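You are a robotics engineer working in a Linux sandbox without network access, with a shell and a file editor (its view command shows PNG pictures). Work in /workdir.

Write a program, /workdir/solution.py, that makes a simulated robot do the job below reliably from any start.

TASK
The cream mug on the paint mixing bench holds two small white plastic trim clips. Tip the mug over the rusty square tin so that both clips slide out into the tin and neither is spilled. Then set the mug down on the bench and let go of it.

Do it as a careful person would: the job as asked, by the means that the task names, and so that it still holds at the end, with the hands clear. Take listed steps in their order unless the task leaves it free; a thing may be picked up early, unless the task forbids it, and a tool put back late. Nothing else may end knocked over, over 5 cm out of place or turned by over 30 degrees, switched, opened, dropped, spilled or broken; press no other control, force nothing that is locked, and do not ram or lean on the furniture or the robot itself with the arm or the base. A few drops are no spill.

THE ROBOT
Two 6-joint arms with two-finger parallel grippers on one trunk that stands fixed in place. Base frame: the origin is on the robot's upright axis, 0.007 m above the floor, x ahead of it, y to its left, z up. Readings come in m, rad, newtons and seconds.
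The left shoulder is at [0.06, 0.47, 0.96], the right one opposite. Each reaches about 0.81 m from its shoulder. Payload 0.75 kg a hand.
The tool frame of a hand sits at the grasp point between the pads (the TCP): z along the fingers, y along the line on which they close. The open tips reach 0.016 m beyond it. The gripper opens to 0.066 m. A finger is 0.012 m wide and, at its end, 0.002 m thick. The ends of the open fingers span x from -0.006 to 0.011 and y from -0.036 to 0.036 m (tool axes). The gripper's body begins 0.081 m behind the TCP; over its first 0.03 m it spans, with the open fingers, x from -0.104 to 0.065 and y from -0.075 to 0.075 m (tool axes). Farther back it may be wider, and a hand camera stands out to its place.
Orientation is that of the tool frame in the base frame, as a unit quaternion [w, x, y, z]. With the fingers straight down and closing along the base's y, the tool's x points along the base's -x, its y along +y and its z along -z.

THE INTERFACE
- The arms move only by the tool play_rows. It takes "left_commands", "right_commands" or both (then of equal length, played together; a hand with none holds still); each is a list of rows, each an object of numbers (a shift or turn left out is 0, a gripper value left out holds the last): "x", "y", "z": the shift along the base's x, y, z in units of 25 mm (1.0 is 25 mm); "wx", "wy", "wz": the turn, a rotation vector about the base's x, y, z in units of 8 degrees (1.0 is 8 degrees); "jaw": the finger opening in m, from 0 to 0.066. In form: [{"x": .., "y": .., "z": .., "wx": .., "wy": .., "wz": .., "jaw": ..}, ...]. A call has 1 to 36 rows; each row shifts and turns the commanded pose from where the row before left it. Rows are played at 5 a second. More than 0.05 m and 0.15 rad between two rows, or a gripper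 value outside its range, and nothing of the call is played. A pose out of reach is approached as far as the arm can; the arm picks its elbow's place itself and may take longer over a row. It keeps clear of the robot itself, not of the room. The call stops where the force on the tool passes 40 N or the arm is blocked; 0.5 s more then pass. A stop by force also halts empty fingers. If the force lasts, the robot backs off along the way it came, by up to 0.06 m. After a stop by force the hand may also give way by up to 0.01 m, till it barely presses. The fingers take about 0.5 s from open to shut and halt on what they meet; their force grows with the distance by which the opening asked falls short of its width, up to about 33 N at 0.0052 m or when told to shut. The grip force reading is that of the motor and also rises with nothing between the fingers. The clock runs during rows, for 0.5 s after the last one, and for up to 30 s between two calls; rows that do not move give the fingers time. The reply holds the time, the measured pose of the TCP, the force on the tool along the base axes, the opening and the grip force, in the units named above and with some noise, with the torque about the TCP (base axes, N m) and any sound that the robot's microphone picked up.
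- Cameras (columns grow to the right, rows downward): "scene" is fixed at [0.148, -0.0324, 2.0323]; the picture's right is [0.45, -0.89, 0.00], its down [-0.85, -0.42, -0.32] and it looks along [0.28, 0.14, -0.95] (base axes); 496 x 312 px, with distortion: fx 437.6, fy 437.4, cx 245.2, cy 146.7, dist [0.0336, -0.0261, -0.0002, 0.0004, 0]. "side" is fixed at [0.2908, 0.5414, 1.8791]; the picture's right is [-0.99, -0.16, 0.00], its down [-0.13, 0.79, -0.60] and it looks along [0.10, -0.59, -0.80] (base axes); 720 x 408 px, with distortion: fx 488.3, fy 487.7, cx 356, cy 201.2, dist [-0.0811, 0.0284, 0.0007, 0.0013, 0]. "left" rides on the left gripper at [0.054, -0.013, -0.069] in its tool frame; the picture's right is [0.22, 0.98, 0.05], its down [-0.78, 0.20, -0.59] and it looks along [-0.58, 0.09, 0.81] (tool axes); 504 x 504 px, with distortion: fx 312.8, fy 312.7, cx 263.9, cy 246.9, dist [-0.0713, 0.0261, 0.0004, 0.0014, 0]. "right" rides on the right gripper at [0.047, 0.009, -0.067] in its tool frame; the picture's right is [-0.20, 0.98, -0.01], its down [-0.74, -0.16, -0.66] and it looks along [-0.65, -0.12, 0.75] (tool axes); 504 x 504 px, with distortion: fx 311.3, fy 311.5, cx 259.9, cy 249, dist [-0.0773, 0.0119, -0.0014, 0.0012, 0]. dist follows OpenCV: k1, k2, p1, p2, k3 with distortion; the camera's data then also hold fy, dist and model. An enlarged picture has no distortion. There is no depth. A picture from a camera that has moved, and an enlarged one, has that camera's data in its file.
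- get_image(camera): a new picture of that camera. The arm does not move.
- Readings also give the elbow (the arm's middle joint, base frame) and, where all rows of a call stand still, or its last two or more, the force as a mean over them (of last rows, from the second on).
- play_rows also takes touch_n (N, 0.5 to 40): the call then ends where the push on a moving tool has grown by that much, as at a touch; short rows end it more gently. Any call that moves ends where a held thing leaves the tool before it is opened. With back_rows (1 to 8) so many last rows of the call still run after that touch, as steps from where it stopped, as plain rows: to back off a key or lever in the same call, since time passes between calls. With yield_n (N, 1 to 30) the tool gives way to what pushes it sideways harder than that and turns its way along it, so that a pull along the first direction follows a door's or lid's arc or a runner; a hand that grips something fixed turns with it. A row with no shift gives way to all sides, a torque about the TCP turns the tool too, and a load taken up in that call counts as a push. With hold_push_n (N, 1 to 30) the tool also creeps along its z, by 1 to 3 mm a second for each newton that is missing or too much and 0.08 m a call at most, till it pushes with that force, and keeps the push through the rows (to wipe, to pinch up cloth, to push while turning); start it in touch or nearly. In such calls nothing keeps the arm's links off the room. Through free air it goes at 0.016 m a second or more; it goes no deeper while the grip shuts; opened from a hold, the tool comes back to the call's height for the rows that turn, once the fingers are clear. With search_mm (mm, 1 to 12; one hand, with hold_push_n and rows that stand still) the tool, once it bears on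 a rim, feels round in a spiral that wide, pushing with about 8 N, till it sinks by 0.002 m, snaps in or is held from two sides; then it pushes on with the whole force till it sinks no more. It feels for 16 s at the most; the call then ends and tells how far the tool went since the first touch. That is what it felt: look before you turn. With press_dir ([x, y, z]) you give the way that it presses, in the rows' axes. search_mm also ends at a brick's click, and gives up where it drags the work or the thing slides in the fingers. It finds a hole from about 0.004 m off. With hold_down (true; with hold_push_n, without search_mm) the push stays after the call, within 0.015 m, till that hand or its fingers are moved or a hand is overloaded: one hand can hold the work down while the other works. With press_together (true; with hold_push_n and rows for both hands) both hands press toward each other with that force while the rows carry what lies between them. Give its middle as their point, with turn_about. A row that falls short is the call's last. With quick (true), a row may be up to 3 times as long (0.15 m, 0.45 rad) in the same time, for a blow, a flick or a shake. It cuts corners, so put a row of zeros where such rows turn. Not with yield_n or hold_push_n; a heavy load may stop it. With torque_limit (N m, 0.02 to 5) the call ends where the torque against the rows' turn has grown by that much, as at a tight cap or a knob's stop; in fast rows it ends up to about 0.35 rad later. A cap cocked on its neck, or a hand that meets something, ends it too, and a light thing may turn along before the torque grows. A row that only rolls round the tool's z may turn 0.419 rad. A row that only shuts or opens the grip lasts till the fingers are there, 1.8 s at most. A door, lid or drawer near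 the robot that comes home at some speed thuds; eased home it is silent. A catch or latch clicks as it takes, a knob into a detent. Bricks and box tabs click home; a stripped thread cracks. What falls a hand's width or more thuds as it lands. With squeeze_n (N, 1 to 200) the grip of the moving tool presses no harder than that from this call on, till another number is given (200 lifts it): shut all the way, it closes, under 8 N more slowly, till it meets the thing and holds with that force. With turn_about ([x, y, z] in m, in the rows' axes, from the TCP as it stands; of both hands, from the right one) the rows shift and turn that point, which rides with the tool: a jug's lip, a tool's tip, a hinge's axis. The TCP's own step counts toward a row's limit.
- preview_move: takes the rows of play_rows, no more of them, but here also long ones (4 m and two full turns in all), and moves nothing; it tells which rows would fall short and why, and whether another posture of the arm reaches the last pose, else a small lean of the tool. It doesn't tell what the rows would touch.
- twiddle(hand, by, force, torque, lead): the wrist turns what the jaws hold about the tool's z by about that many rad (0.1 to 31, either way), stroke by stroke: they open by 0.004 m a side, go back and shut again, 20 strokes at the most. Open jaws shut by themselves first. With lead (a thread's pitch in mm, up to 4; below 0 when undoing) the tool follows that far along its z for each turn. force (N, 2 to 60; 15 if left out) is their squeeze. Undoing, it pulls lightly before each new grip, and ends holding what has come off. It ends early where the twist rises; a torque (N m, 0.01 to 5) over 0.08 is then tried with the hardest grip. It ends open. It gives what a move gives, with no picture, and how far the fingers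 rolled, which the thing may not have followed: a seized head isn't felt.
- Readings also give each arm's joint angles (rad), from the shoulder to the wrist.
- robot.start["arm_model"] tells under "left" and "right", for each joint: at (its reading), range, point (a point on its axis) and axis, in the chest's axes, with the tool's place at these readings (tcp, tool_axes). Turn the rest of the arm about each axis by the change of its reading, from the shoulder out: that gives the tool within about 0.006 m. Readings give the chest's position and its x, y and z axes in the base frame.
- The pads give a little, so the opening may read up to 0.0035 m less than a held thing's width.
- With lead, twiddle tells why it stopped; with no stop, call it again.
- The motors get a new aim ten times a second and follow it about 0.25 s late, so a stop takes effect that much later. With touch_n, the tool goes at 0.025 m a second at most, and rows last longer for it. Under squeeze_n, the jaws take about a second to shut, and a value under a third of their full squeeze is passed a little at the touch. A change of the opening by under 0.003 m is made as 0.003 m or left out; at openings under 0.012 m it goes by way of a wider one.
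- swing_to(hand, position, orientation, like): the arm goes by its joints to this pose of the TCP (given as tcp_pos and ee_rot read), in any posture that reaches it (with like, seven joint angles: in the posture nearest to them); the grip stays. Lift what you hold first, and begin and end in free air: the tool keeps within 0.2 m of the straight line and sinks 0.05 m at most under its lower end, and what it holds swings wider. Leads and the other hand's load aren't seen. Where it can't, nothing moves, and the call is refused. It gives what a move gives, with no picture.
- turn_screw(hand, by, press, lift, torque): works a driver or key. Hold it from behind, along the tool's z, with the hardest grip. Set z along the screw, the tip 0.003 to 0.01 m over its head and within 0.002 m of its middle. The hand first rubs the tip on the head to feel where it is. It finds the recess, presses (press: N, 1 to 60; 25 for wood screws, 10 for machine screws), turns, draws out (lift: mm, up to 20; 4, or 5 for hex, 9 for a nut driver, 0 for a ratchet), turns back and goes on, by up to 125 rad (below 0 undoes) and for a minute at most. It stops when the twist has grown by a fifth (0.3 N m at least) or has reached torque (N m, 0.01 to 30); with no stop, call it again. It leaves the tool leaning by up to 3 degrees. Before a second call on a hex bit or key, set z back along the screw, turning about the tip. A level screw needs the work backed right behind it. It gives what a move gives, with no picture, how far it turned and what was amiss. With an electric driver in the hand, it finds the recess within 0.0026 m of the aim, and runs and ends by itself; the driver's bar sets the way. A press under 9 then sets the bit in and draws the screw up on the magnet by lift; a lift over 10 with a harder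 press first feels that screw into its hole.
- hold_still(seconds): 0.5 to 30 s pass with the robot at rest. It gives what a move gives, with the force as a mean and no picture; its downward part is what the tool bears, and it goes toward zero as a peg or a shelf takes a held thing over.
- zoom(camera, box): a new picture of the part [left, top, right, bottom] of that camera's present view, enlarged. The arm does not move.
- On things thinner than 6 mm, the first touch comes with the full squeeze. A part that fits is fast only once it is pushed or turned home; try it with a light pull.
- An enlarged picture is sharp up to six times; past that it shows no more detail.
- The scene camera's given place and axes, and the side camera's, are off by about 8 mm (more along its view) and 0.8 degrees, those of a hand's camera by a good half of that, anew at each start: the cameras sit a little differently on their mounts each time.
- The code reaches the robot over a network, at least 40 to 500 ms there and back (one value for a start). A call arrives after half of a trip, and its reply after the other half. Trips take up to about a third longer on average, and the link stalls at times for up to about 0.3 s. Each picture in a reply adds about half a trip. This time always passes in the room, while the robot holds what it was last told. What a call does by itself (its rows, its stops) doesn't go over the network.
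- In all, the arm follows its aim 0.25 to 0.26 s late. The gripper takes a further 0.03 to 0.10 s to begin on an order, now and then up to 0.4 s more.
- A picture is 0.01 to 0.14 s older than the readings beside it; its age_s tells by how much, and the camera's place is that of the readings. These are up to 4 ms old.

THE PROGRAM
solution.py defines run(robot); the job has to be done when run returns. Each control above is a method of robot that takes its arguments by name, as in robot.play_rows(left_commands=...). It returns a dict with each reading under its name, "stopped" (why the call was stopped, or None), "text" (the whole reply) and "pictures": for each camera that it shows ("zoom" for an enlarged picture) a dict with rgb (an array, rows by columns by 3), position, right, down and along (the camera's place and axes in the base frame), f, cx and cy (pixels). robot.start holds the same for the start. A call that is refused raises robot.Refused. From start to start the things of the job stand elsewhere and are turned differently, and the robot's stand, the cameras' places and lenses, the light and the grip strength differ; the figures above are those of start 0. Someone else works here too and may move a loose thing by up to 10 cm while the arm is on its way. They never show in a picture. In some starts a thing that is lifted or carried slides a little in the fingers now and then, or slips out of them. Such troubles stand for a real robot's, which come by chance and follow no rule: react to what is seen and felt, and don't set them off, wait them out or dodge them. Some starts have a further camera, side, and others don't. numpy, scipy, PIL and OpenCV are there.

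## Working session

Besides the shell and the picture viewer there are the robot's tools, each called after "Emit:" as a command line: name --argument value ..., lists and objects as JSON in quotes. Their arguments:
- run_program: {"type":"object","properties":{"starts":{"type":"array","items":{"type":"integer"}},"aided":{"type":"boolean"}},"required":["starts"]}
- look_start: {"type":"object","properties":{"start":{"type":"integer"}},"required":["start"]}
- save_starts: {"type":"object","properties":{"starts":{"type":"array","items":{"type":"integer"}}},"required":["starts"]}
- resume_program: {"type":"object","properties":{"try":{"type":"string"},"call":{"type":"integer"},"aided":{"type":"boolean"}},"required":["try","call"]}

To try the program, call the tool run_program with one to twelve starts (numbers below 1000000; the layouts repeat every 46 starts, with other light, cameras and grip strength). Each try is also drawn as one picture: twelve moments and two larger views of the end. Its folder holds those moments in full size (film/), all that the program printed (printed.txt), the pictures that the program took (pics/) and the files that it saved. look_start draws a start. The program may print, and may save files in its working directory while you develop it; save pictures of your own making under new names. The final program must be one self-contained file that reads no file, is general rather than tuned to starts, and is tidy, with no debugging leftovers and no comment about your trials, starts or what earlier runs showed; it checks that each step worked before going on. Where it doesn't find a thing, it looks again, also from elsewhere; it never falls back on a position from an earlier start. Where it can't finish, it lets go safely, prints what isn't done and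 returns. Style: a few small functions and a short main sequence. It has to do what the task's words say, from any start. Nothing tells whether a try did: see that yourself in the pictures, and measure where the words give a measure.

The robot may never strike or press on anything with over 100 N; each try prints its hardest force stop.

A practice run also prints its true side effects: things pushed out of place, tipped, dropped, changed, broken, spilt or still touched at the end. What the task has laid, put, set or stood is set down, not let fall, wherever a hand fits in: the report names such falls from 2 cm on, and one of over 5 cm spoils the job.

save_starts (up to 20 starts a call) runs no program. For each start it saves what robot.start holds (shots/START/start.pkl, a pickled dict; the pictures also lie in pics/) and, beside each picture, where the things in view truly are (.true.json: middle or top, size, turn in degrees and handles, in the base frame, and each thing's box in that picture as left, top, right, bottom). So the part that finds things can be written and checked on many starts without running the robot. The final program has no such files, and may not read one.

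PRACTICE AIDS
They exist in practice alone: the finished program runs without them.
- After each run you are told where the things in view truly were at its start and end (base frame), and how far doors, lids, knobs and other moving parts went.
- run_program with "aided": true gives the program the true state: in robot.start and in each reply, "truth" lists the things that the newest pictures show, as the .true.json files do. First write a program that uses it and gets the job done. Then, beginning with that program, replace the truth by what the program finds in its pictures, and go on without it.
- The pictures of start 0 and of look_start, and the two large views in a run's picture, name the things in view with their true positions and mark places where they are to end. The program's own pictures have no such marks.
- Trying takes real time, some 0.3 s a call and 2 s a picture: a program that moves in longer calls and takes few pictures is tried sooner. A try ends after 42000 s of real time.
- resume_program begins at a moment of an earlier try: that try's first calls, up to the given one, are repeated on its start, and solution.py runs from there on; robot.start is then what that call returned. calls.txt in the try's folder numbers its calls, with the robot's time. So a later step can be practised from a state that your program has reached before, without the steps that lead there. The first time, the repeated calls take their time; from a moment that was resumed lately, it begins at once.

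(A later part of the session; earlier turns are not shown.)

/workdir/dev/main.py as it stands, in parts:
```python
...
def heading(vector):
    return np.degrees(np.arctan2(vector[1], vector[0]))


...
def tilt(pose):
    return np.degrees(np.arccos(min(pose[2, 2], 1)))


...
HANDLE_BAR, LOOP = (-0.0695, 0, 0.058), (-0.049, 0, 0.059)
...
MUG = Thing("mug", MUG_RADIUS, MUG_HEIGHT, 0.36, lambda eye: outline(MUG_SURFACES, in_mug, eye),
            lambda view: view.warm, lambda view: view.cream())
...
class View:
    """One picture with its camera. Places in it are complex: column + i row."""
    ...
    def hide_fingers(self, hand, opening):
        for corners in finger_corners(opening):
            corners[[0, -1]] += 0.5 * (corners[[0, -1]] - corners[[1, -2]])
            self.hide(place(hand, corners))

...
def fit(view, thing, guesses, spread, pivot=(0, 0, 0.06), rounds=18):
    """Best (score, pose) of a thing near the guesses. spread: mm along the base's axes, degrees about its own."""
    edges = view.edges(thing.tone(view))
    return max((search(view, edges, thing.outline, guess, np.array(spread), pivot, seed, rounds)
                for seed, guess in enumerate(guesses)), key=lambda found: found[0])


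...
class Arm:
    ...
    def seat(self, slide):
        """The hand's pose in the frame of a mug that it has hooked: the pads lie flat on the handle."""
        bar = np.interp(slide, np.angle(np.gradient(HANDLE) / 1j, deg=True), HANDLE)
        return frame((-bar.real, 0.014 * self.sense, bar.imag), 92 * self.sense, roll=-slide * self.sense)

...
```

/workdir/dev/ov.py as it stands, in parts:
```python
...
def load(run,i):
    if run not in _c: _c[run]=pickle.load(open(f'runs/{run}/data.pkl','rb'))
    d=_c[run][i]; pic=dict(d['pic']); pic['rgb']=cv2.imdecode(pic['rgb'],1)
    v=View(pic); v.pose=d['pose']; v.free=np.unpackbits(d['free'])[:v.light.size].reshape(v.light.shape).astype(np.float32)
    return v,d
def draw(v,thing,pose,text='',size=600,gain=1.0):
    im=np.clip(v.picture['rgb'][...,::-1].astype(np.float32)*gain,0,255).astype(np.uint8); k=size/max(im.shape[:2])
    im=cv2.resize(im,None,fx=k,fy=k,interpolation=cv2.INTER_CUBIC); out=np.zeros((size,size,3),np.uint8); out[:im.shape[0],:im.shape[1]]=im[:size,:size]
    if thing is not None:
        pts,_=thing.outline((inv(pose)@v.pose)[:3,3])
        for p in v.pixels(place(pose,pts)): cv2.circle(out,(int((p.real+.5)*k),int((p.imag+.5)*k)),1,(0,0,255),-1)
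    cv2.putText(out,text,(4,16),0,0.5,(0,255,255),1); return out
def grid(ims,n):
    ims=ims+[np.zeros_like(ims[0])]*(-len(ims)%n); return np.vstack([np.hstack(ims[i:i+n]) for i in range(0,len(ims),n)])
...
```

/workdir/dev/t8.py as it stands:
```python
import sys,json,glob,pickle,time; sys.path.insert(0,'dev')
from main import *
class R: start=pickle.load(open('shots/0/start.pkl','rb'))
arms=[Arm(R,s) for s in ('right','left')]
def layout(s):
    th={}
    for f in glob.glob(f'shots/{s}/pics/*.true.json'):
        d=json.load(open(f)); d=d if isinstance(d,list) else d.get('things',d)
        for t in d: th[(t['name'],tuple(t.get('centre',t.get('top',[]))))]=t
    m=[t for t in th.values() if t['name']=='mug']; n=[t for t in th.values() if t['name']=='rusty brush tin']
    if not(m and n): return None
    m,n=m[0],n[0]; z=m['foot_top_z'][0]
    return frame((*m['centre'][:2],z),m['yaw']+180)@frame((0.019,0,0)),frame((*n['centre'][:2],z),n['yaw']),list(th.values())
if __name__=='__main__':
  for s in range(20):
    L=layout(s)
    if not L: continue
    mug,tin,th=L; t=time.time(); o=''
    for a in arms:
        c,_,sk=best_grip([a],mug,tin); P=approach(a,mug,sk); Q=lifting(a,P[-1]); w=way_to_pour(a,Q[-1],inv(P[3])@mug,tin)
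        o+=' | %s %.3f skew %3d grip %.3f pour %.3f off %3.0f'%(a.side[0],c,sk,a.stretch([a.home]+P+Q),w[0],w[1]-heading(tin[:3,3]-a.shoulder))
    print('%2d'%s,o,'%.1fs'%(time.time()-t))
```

View /workdir/runs/017_start0/film.png

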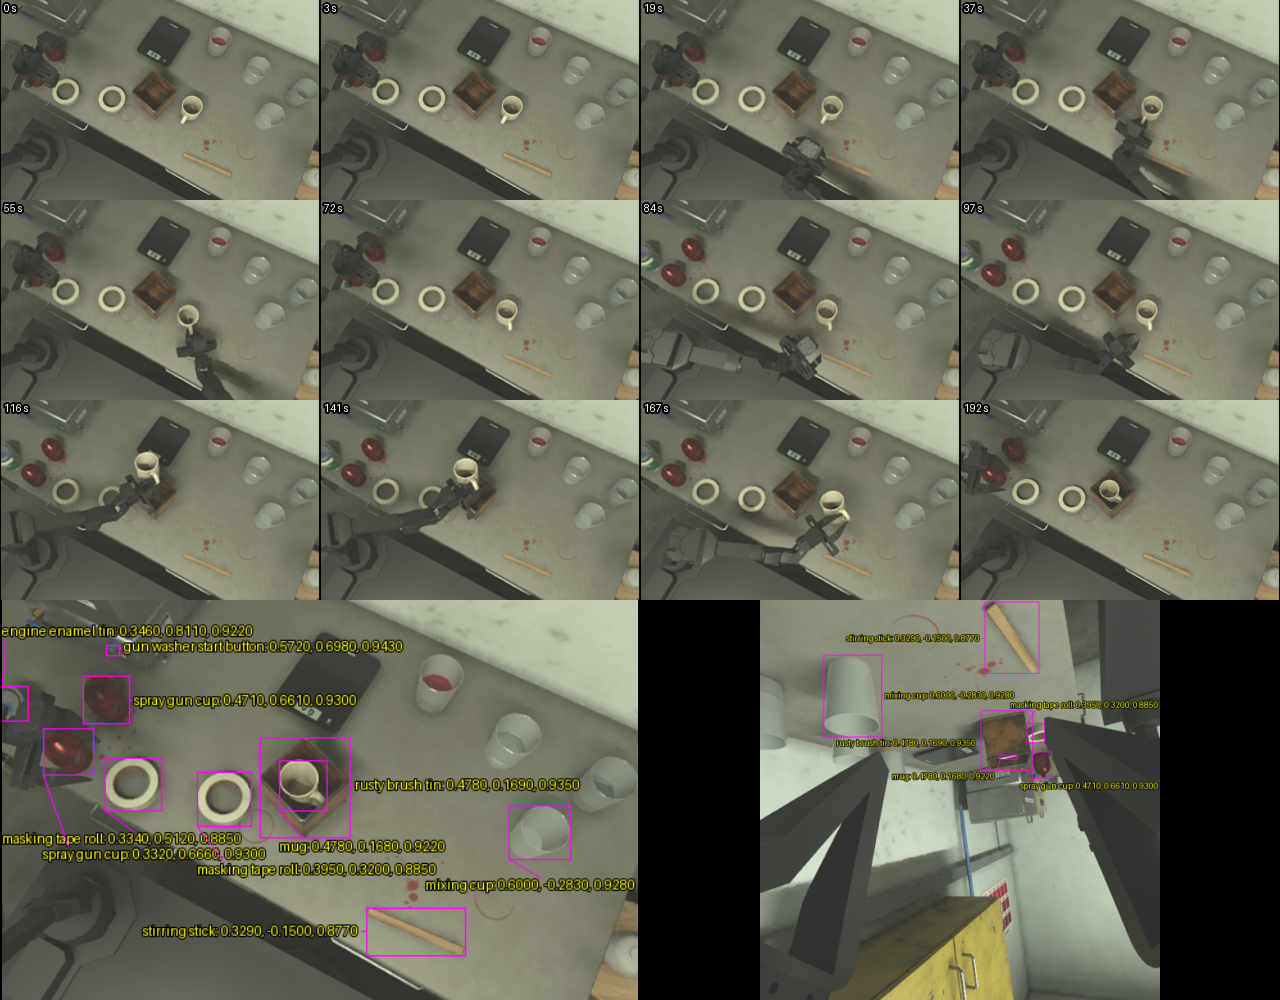

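```bash
cd /workdir && grep -A24 "l land" runs/017_start12/log.txt | cut -c1-170 | head -32; echo; grep -A22 "r land" runs/017_start17/log.txt | cut -c1-170 | head -26; echo; cut -c1-170 runs/017_start9/log.txt | head -34
```

```text
69.8 l land 2 562.5 129.3 1152.3 -27.1 -6.0 -0.1 w 6.5/18 F 6 e0.007 j23,-28,-21 ([0.566, 0.189, 1.137], -111.0, 15) 
71.0 l land 2 564.4 126.4 1131.2 -27.4 -5.9 -0.1 w 6.5/18 F 6 e0.006 j20,-31,-18 ([0.569, 0.186, 1.116], -111.0, 15) 
74.0 l land 12 417.3 -121.7 1119.9 -79.0 -4.4 -1.1 w 6.5/18 F 21 e0.006 j-59,-33,58 ([0.459, -0.09, 1.106], -164.0, 15) 
76.8 l land 8 416.2 -128.4 1010.2 -80.7 -5.6 0.7 w 5.8/33 F 5 e0.005 j-45,-44,38 ([0.461, -0.097, 0.998], -166.0, 17) 
  fit 21 sightings mug 0.35 463.6 -93.9 937.3 11.5 14.8 -0.8 | off -3.9 17.0 5.8 1.5 2.4 4.2
  SEEN 0.35 T15 hand -70.2 -25.1 56.6 -93.5 -4.1 15.5
80.3 l sink 4 418.3 -142.4 995.2 -82.6 6.2 7.3 w 5.8/33 F 24 e0.009 j-67,-34,52 ([0.463, -0.112, 0.991], -166.0, 14) 
81.5 l sink 2 421.0 -150.7 982.5 -82.8 12.1 10.9 w 5.8/33 F 24 e0.030 j-82,-31,62 ([0.466, -0.121, 0.983], -166.0, 17) 
82.6 l sink 2 422.4 -156.5 971.1 -82.8 15.4 12.9 w 5.8/33 F 25 e0.043 j-91,-29,69 ([0.467, -0.127, 0.974], -167.0, 19) 
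83.5 l sink 1 422.2 -158.1 957.9 -82.5 16.9 13.8 w 5.8/33 F 25 e0.045 j-92,-29,69 ([0.467, -0.129, 0.962], -167.0, 21) 
84.4 l sink 1 422.5 -159.3 951.4 -82.4 16.9 13.7 w 5.8/33 F 22 e0.045 j-91,-28,68 ([0.467, -0.13, 0.955], -166.0, 21) 
85.3 l sink 1 422.9 -161.0 946.1 -82.4 16.9 13.7 w 5.8/33 F 22 e0.047 j-91,-28,68 ([0.467, -0.131, 0.95], -166.0, 21) 
86.4 l sink 1 423.2 -161.5 945.6 -82.3 16.5 13.9 w 5.8/33 F 12 e0.047 j-90,-28,67 ([0.468, -0.132, 0.95], -166.0, 20) 
87.3 l sink 1 423.1 -161.9 940.5 -82.3 16.5 14.0 w 5.8/33 F 14 e0.047 j-89,-28,66 ([0.468, -0.132, 0.945], -166.0, 20) 
88.2 l sink 1 423.3 -161.9 936.5 -82.4 16.6 13.9 w 5.8/33 F 16 e0.047 j-89,-28,65 ([0.468, -0.132, 0.941], -166.0, 20) 
89.1 l sink 1 423.7 -162.4 936.1 -82.3 16.2 14.1 w 5.8/33 F 4 e0.047 j-87,-28,64 ([0.468, -0.133, 0.94], -166.0, 20) 
90.0 l sink 1 423.6 -161.6 933.6 -82.2 16.0 14.3 w 5.8/33 F 4 e0.045 j-86,-28,62 ([0.468, -0.132, 0.938], -166.0, 20) 
90.9 l sink 1 423.7 -161.7 931.3 -82.0 15.9 14.6 w 5.8/33 F 6 e0.045 j-85,-28,61 ([0.468, -0.132, 0.936], -166.0, 19) 
91.8 l sink 1 423.3 -161.6 930.5 -82.1 15.7 15.2 w 5.8/33 F 7 e0.044 j-84,-28,59 ([0.468, -0.132, 0.936], -166.0, 19) 
92.7 l sink 1 423.2 -161.8 930.2 -82.2 15.3 15.3 w 5.8/33 F 6 e0.044 j-83,-28,58 ([0.468, -0.132, 0.936], -166.0, 19) 
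  fit 22 sightings mug 0.41 481.4 -111.8 884.2 7.4 4.0 19.9 | off -4.9 11.7 9.4 -3.5 3.6 4.6
  SEEN 0.41 T20 hand -67.2 -25.5 53.3 -88.5 -4.6 19.0
97.4 l jaw 8 423.1 -161.8 930.2 -82.1 15.4 15.4 w 24.1/0 F 5 e0.044 j-83,-28,58 ([0.474, -0.134, 0.934], -173.0, 10) 
99.7 l retire 8 412.4 -92.6 918.6 -82.5 17.6 14.0 w 24.1/0 F 21 e0.006 j-72,-34,43 ([0.453, -0.127, 0.928], 140.0, 0) 
102.2 l retire 9 420.3 -98.4 1128.8 -81.3 -4.2 -0.4 w 24.1/0 F 7 e0.005 j-63,-37,61 ([0.438, -0.025, 0.911], -175.0, 89) 
109.0 l jaw 8 304.1 470.4 1148.7 -179.9 88.1 179.9 w 65.9/0 F 5 einf j0,109,0 ([0.438, -0.025, 0.911], -175.0, 89) 
  fit 23 recognise mug 0.29 452.7 -49.4 881.6 -119.1 0.0 0.0 | off -17.3 30.6 1.6 -119.1 0.0 0.0
  fit 24 locate mug 0.22 450.5 -46.3 883.7 -111.5 0.0 0.0 | off -1.6 -3.4 2.2 7.6 0.0 0.0

59.6 r land 2 387.7 150.8 1137.7 61.4 -7.2 -0.3 w 6.6/18 F 4 e0.010 j3,-20,-3 ([0.423, 0.109, 1.121], 150.0, 14) 
62.6 r land 12 439.7 -142.4 1125.0 109.8 -6.1 1.2 w 6.5/18 F 17 e0.002 j-85,-94,72 ([0.486, -0.147, 1.109], -161.0, 15) 
64.9 r land 9 443.0 -141.4 1000.4 110.4 -5.0 -0.4 w 6.5/18 F 3 e0.002 j-88,-95,54 ([0.491, -0.146, 0.987], -161.0, 14) 
  fit 23 sightings mug 0.41 519.1 -142.6 942.5 22.1 -1.0 -9.0 | off 6.9 -15.9 14.7 3.8 -7.7 -14.2
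  SEEN 0.41 T9 hand -69.1 20.2 63.0 88.2 -14.0 0.9
67.3 r sink 4 435.8 -129.0 964.1 111.8 6.0 3.3 w 6.5/18 F 13 e0.002 j-96,-89,58 ([0.484, -0.135, 0.952], -163.0, 21) 
68.2 r sink 2 433.1 -120.3 951.8 112.3 12.0 2.5 w 6.5/18 F 11 e0.002 j-101,-85,59 ([0.482, -0.126, 0.942], -163.0, 25) 
69.0 r sink 1 432.6 -116.1 943.9 112.1 15.0 1.5 w 6.5/18 F 12 e0.002 j-103,-82,58 ([0.481, -0.122, 0.935], -163.0, 26) 
69.8 r sink 1 431.8 -113.5 942.8 112.0 15.4 0.4 w 6.5/18 F 14 e0.002 j-103,-82,58 ([0.48, -0.118, 0.935], -162.0, 25) 
70.5 r sink 1 431.5 -112.9 941.9 111.8 15.5 -0.4 w 6.5/18 F 10 e0.002 j-103,-81,57 ([0.48, -0.117, 0.935], -162.0, 25) 
  fit 24 sightings mug 0.44 494.2 -109.7 884.2 20.2 5.7 -9.3 | off -13.4 11.9 -4.4 2.0 7.2 6.3
  SEEN 0.44 T11 hand -65.4 10.1 53.8 90.0 6.3 -6.3
73.8 r jaw 8 431.5 -112.6 942.4 111.8 15.3 -0.8 w 23.9/0 F 3 e0.002 j-103,-81,56 ([0.486, -0.116, 0.932], -173.0, 15) 
76.0 r retire 8 453.1 -172.6 952.3 112.0 14.5 0.5 w 24.1/0 F 9 e0.002 j-106,-89,57 ([0.478, -0.129, 0.922], -167.0, 0) 
78.2 r retire 8 462.8 -169.5 1132.5 111.0 -4.5 0.6 w 24.1/0 F 8 einf j-87,-98,76 ([0.478, -0.129, 0.922], -167.0, 0) 
85.2 r jaw 8 303.8 -470.0 1150.3 -173.5 87.9 -173.8 w 66.0/0 F 6 einf j-0,109,-0 ([0.478, -0.129, 0.922], -167.0, 0) 
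  fit 25 recognise mug 0.38 496.0 -117.7 879.3 15.8 0.0 0.0 | off -4.0 2.3 -0.7 15.8 0.0 0.0
  fit 26 locate mug 0.39 494.3 -119.0 873.5 15.5 0.0 0.0 | off -2.0 -0.8 -5.8 -0.2 0.0 0.0
  fit 27 locate mug 0.38 495.0 -119.1 871.8 15.9 0.0 0.0 | off 0.6 -0.2 -1.7 -0.6 0.0 0.0
  fit 28 recognise tin 0.48 405.8 133.2 880.4 -161.1 0.0 0.0 | off -34.2 -16.8 0.4 -161.1 0.0 0.0
  fit 29 locate tin 0.46 408.1 134.2 887.0 -160.2 0.0 0.0 | off -2.5 -0.3 6.7 0.8 0.0 0.0

  fit 0 recognise mug 0.49 464.1 -122.5 880.1 -15.8 0.0 0.0 | off -5.9 -2.5 0.1 -15.8 0.0 0.0
  fit 1 locate mug 0.46 464.0 -124.6 882.9 -17.1 0.0 0.0 | off 0.5 -2.0 2.8 -1.3 0.0 0.0
  fit 2 locate mug 0.45 464.0 -124.7 883.6 -17.0 0.0 0.0 | off 0.1 -0.1 0.7 -0.9 0.0 0.0
  fit 3 recognise tin 0.42 448.0 52.6 883.0 158.6 0.0 0.0 | off -32.0 2.6 3.0 158.6 0.0 0.0
  fit 4 locate tin 0.36 447.3 47.5 886.3 159.7 0.0 0.0 | off -1.2 5.0 3.3 1.1 0.0 0.0
8.0 r take 7 343.3 -190.9 1037.3 59.7 42.1 0.6 w 66.1/0 F 12 e0.006 j-145,-31,133 ([0.455, -0.114, 0.936], 164.0, 0) 
  fit 5 recognise tin 0.42 447.7 53.0 881.6 158.4 0.0 0.0 | off -32.3 3.0 1.6 158.4 0.0 0.0
  fit 6 locate tin 0.36 447.2 47.6 885.6 159.7 0.0 0.0 | off -1.5 5.2 4.0 1.3 0.0 0.0
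9.6 r close_in 1 345.2 -189.4 1041.2 59.5 41.8 0.1 w 66.1/0 F 13 e0.006 j-146,-32,134 ([0.455, -0.114, 0.936], 164.0, 0) 
  fit 7 find_own_fingers fingers 0.73 340.5 -184.7 1035.6 59.5 41.8 0.1 | off 5.0 6.4 -3.1 -0.0 0.0 -0.0
  fit 8 locate mug 0.53 461.4 -122.8 888.1 -17.3 2.9 1.9 | off -3.0 1.1 4.5 -0.2 2.9 1.9
  fit 9 locate mug 0.53 461.4 -122.8 888.1 -17.2 3.0 1.9 | off -0.1 0.0 0.0 0.0 0.1 0.0
12.1 r close_in 5 361.5 -166.8 982.8 59.6 21.3 3.0 w 66.1/0 F 7 e0.007 j-51,-31,40 ([0.455, -0.114, 0.936], 164.0, 0) 
12.9 r close_in 1 360.2 -170.0 978.3 59.8 20.8 3.3 w 66.1/0 F 8 e0.006 j-49,-32,38 ([0.455, -0.114, 0.936], 164.0, 0) 
  fit 10 find_own_fingers fingers 0.72 360.2 -170.1 978.3 59.8 20.8 3.3 | off -0.1 0.0 0.0 0.0 0.0 -0.0
  fit 11 locate mug 0.53 476.1 -129.4 895.7 1.4 1.5 2.4 | off 15.6 -1.7 8.5 18.7 -0.7 -0.4
  fit 12 locate mug 0.53 476.1 -129.3 895.7 -77.1 2.6 -1.2 | off -0.1 0.1 0.0 -1.4 -0.0 -0.1
16.1 r jaw 8 360.0 -170.3 978.0 59.9 20.9 3.3 w 66.1/0 F 9 e0.006 j-49,-32,38 ([0.455, -0.114, 0.936], 164.0, 0) 
18.0 r retire 7 328.5 -226.3 994.5 59.9 21.9 4.0 w 66.1/0 F 15 e0.006 j-68,-34,54 ([0.455, -0.114, 0.936], 164.0, 0) 
19.8 r retire 6 329.7 -226.7 1127.9 59.4 -4.2 0.6 w 66.1/0 F 8 e0.004 j-53,-47,46 ([0.455, -0.114, 0.936], 164.0, 0) 
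25.7 r jaw 8 299.4 -469.5 1154.6 -168.7 89.4 -168.6 w 66.1/0 F 15 einf j-0,109,0 ([0.455, -0.114, 0.936], 164.0, 0) 
  fit 13 recognise mug 0.49 463.9 -122.6 880.3 -16.5 0.0 0.0 | off -6.1 -2.6 0.3 -16.5 0.0 0.0
  fit 14 locate mug 0.45 462.1 -125.3 879.7 -18.3 0.0 0.0 | off -1.1 -3.1 -0.7 -1.9 0.0 0.0
  fit 15 locate mug 0.43 462.0 -125.3 879.5 -18.4 0.0 0.0 | off -0.0 -0.0 -0.1 -0.0 0.0 0.0
  fit 16 recognise tin 0.42 447.8 52.5 882.5 -111.6 0.0 0.0 | off -32.2 2.5 2.5 -111.6 0.0 0.0
  fit 17 locate tin 0.36 447.3 47.3 887.2 -110.5 0.0 0.0 | off 5.0 1.5 4.7 1.1 0.0 0.0
33.6 r take 7 350.0 -196.3 1034.3 65.2 42.0 1.3 w 66.1/0 F 13 e0.005 j-136,-37,120 ([0.455, -0.114, 0.936], 164.0, 0) 
  fit 18 recognise tin 0.43 447.6 52.3 883.5 -21.3 0.0 0.0 | off -32.4 2.3 3.5 -21.3 0.0 0.0
  fit 19 locate tin 0.36 447.3 47.4 887.0 -20.5 0.0 0.0 | off 1.6 -4.7 3.5 0.8 0.0 0.0
35.2 r close_in 1 353.0 -194.1 1036.3 64.7 42.3 -0.1 w 66.1/0 F 12 e0.005 j-138,-37,120 ([0.455, -0.114, 0.936], 164.0, 0) 
  fit 20 find_own_fingers fingers 0.77 353.1 -194.0 1036.2 64.7 42.3 -0.1 | off 0.2 -0.0 0.0 -0.0 0.0 0.0
  fit 21 locate mug 0.50 464.0 -120.5 890.6 -20.8 1.9 4.0 | off 0.4 5.2 11.0 -2.4 1.9 4.0
  fit 22 locate mug 0.51 464.1 -120.4 890.6 -21.0 1.9 4.1 | off 0.1 0.1 -0.0 -0.2 -0.1 0.1
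38.0 r close_in 5 367.7 -165.1 979.4 62.5 18.1 1.8 w 66.1/0 F 7 e0.005 j-51,-38,36 ([0.455, -0.114, 0.936], 164.0, 0) 
```

```bash
cd /workdir && python3 dev/ov.py view/a.png 3 017_start9:9,11,12 017_start17:9,11,13
```

```text
(no output)
```

View /workdir/view/a.png

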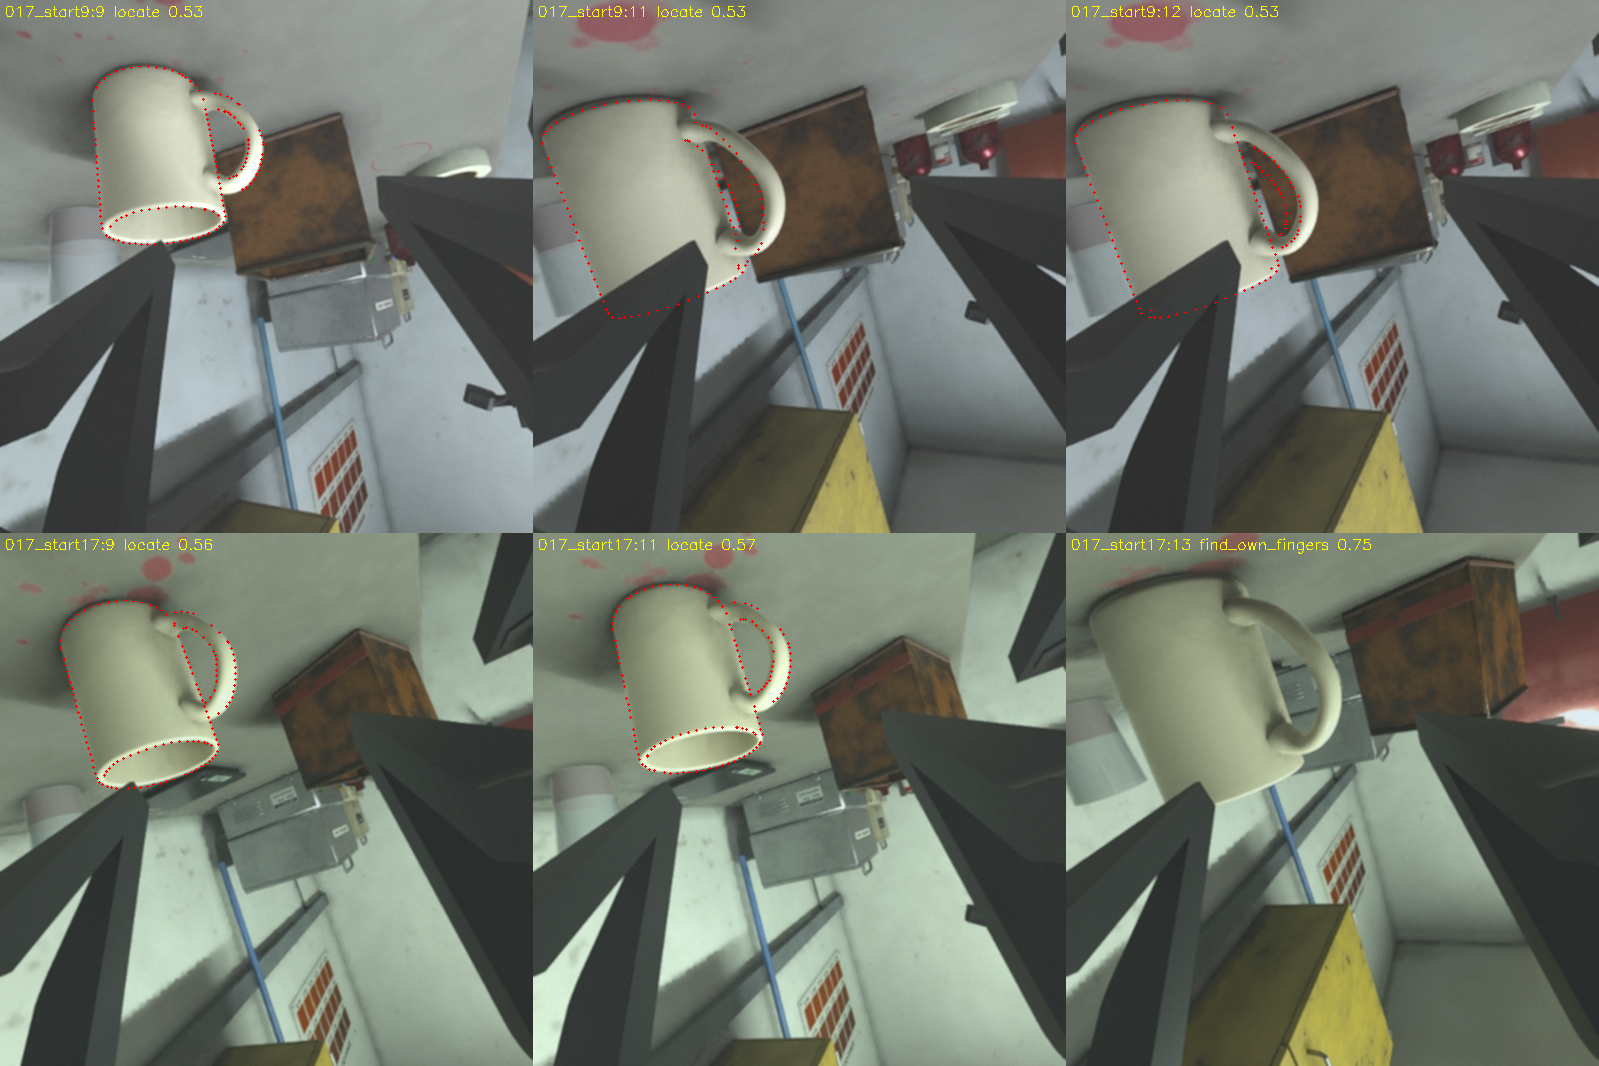

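```bash
cd /workdir && cat > dev/h1.py <<'E'
import sys,pickle,glob; sys.path.insert(0,'dev')
from ov import *
from t8 import arms
A={a.side:a for a in arms}
def held(run):
    out=[]
    for h in pickle.load(open(f'runs/{run}/held.pkl','rb')):
        vs={}
        for c,(p,pose) in h['views'].items():
            p=dict(p); p['rgb']=cv2.imdecode(p['rgb'],1); v=View(p); v.pose=pose; vs[c]=v
        vs['hand'].hide_fingers(h['hand'],h['opening']); h['v']=vs; out.append(h)
    return out
if __name__=='__main__':
    ims=[]
    for run in '017_start0','017_start12','017_start17','016_start14':
        H=held(run)
        for h in [H[0]]+H[-3:]:
            a=A[h['side']]; ims.append(draw(h['v']['hand'],MUG,h['hand']@inv(a.seat(14)),run+' T%s'%(h['truth'] or {}).get('tilt'),400))
    cv2.imwrite('view/a.png',grid(ims,4))
E
python3 dev/h1.py
```

```text
(no output)
```

View /workdir/view/a.png

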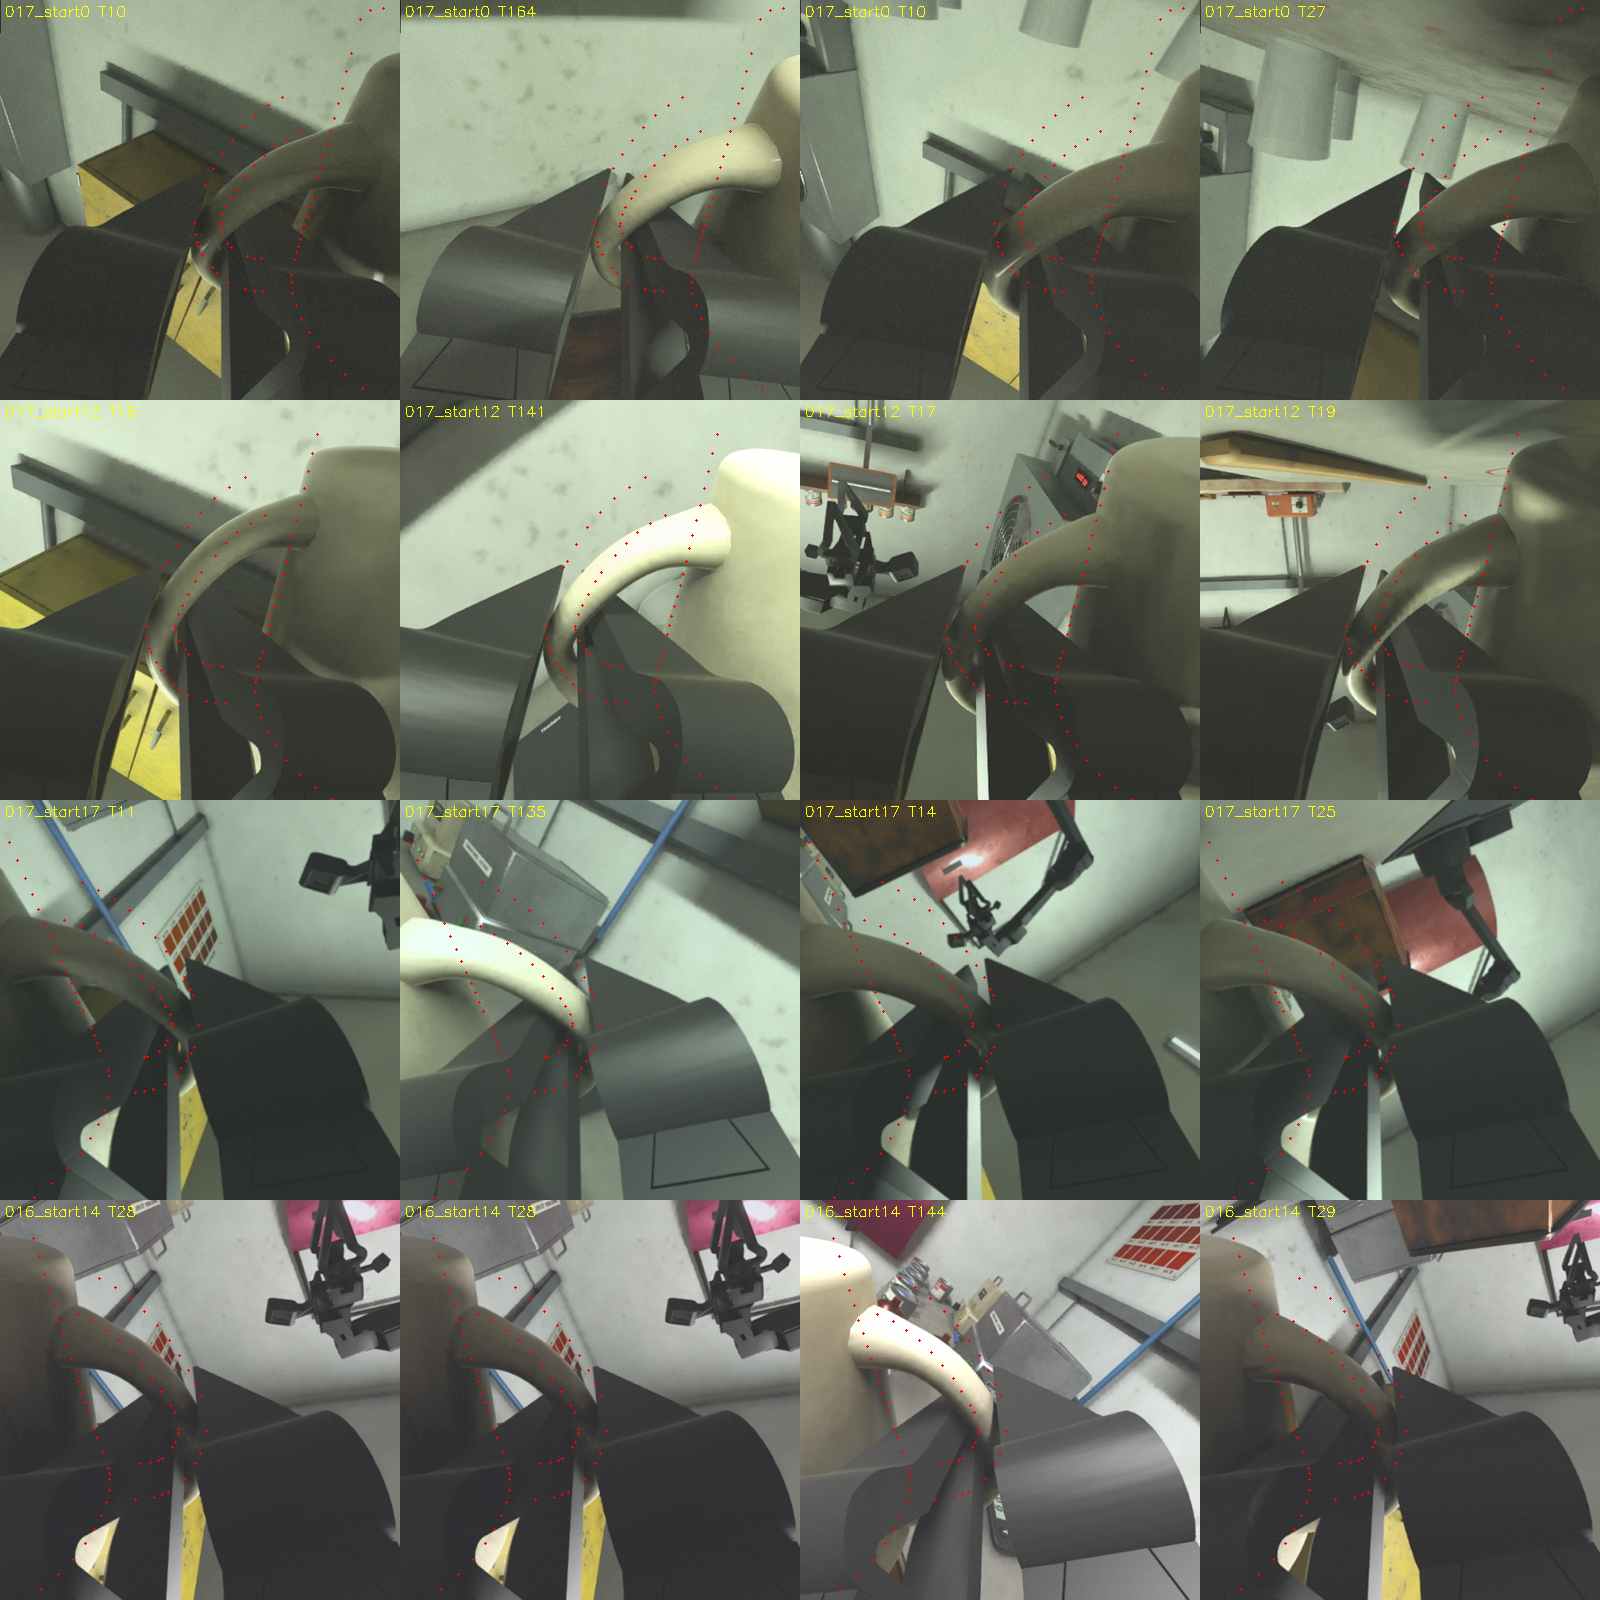

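```bash
cd /workdir && cat > dev/h2.py <<'E'
import sys; sys.path.insert(0,'dev')
from h1 import *
from multiprocessing import Pool
import os
runs=[os.path.basename(os.path.dirname(f)) for f in sorted(glob.glob('runs/01[67]*/held.pkl'))]
def one(run):
    out=[]
    for i,h in enumerate(held(run)):
        if not h['truth']: continue
        a=A[h['side']]
        for c in 'scene','side':
            if c not in h['v']: continue
            v=h['v'][c]
            s,seen=fit(v,MUG,[h['hand']@inv(a.seat(x)) for x in [14,14]+list(range(-60,61,20))],(14,14,3,4,7,6),LOOP)
            _,ac,up=h['hand'][:3,:3].T@seen[:3,2]; sl=heading((up,-ac*a.sense))
            t='%s:%d %s %.2f T%.0f/%d s%.0f'%(run[1:3]+'/'+run[9:],i,c[:2],s,tilt(seen),h['truth']['tilt'],sl)
            out.append((t,draw(v,MUG,seen,t,320),c))
    return out
if __name__=='__main__':
    R=sum(Pool(2).map(one,runs),[])
    for c in 'scene','side': cv2.imwrite(f'view/{c}.png',grid([r[1] for r in R if r[2]==c][:30],6))
    print(len(R))
E
time python3 dev/h2.py
```

```text
54
real	0m16.192s
user	0m28.787s
sys	0m0.334s
```

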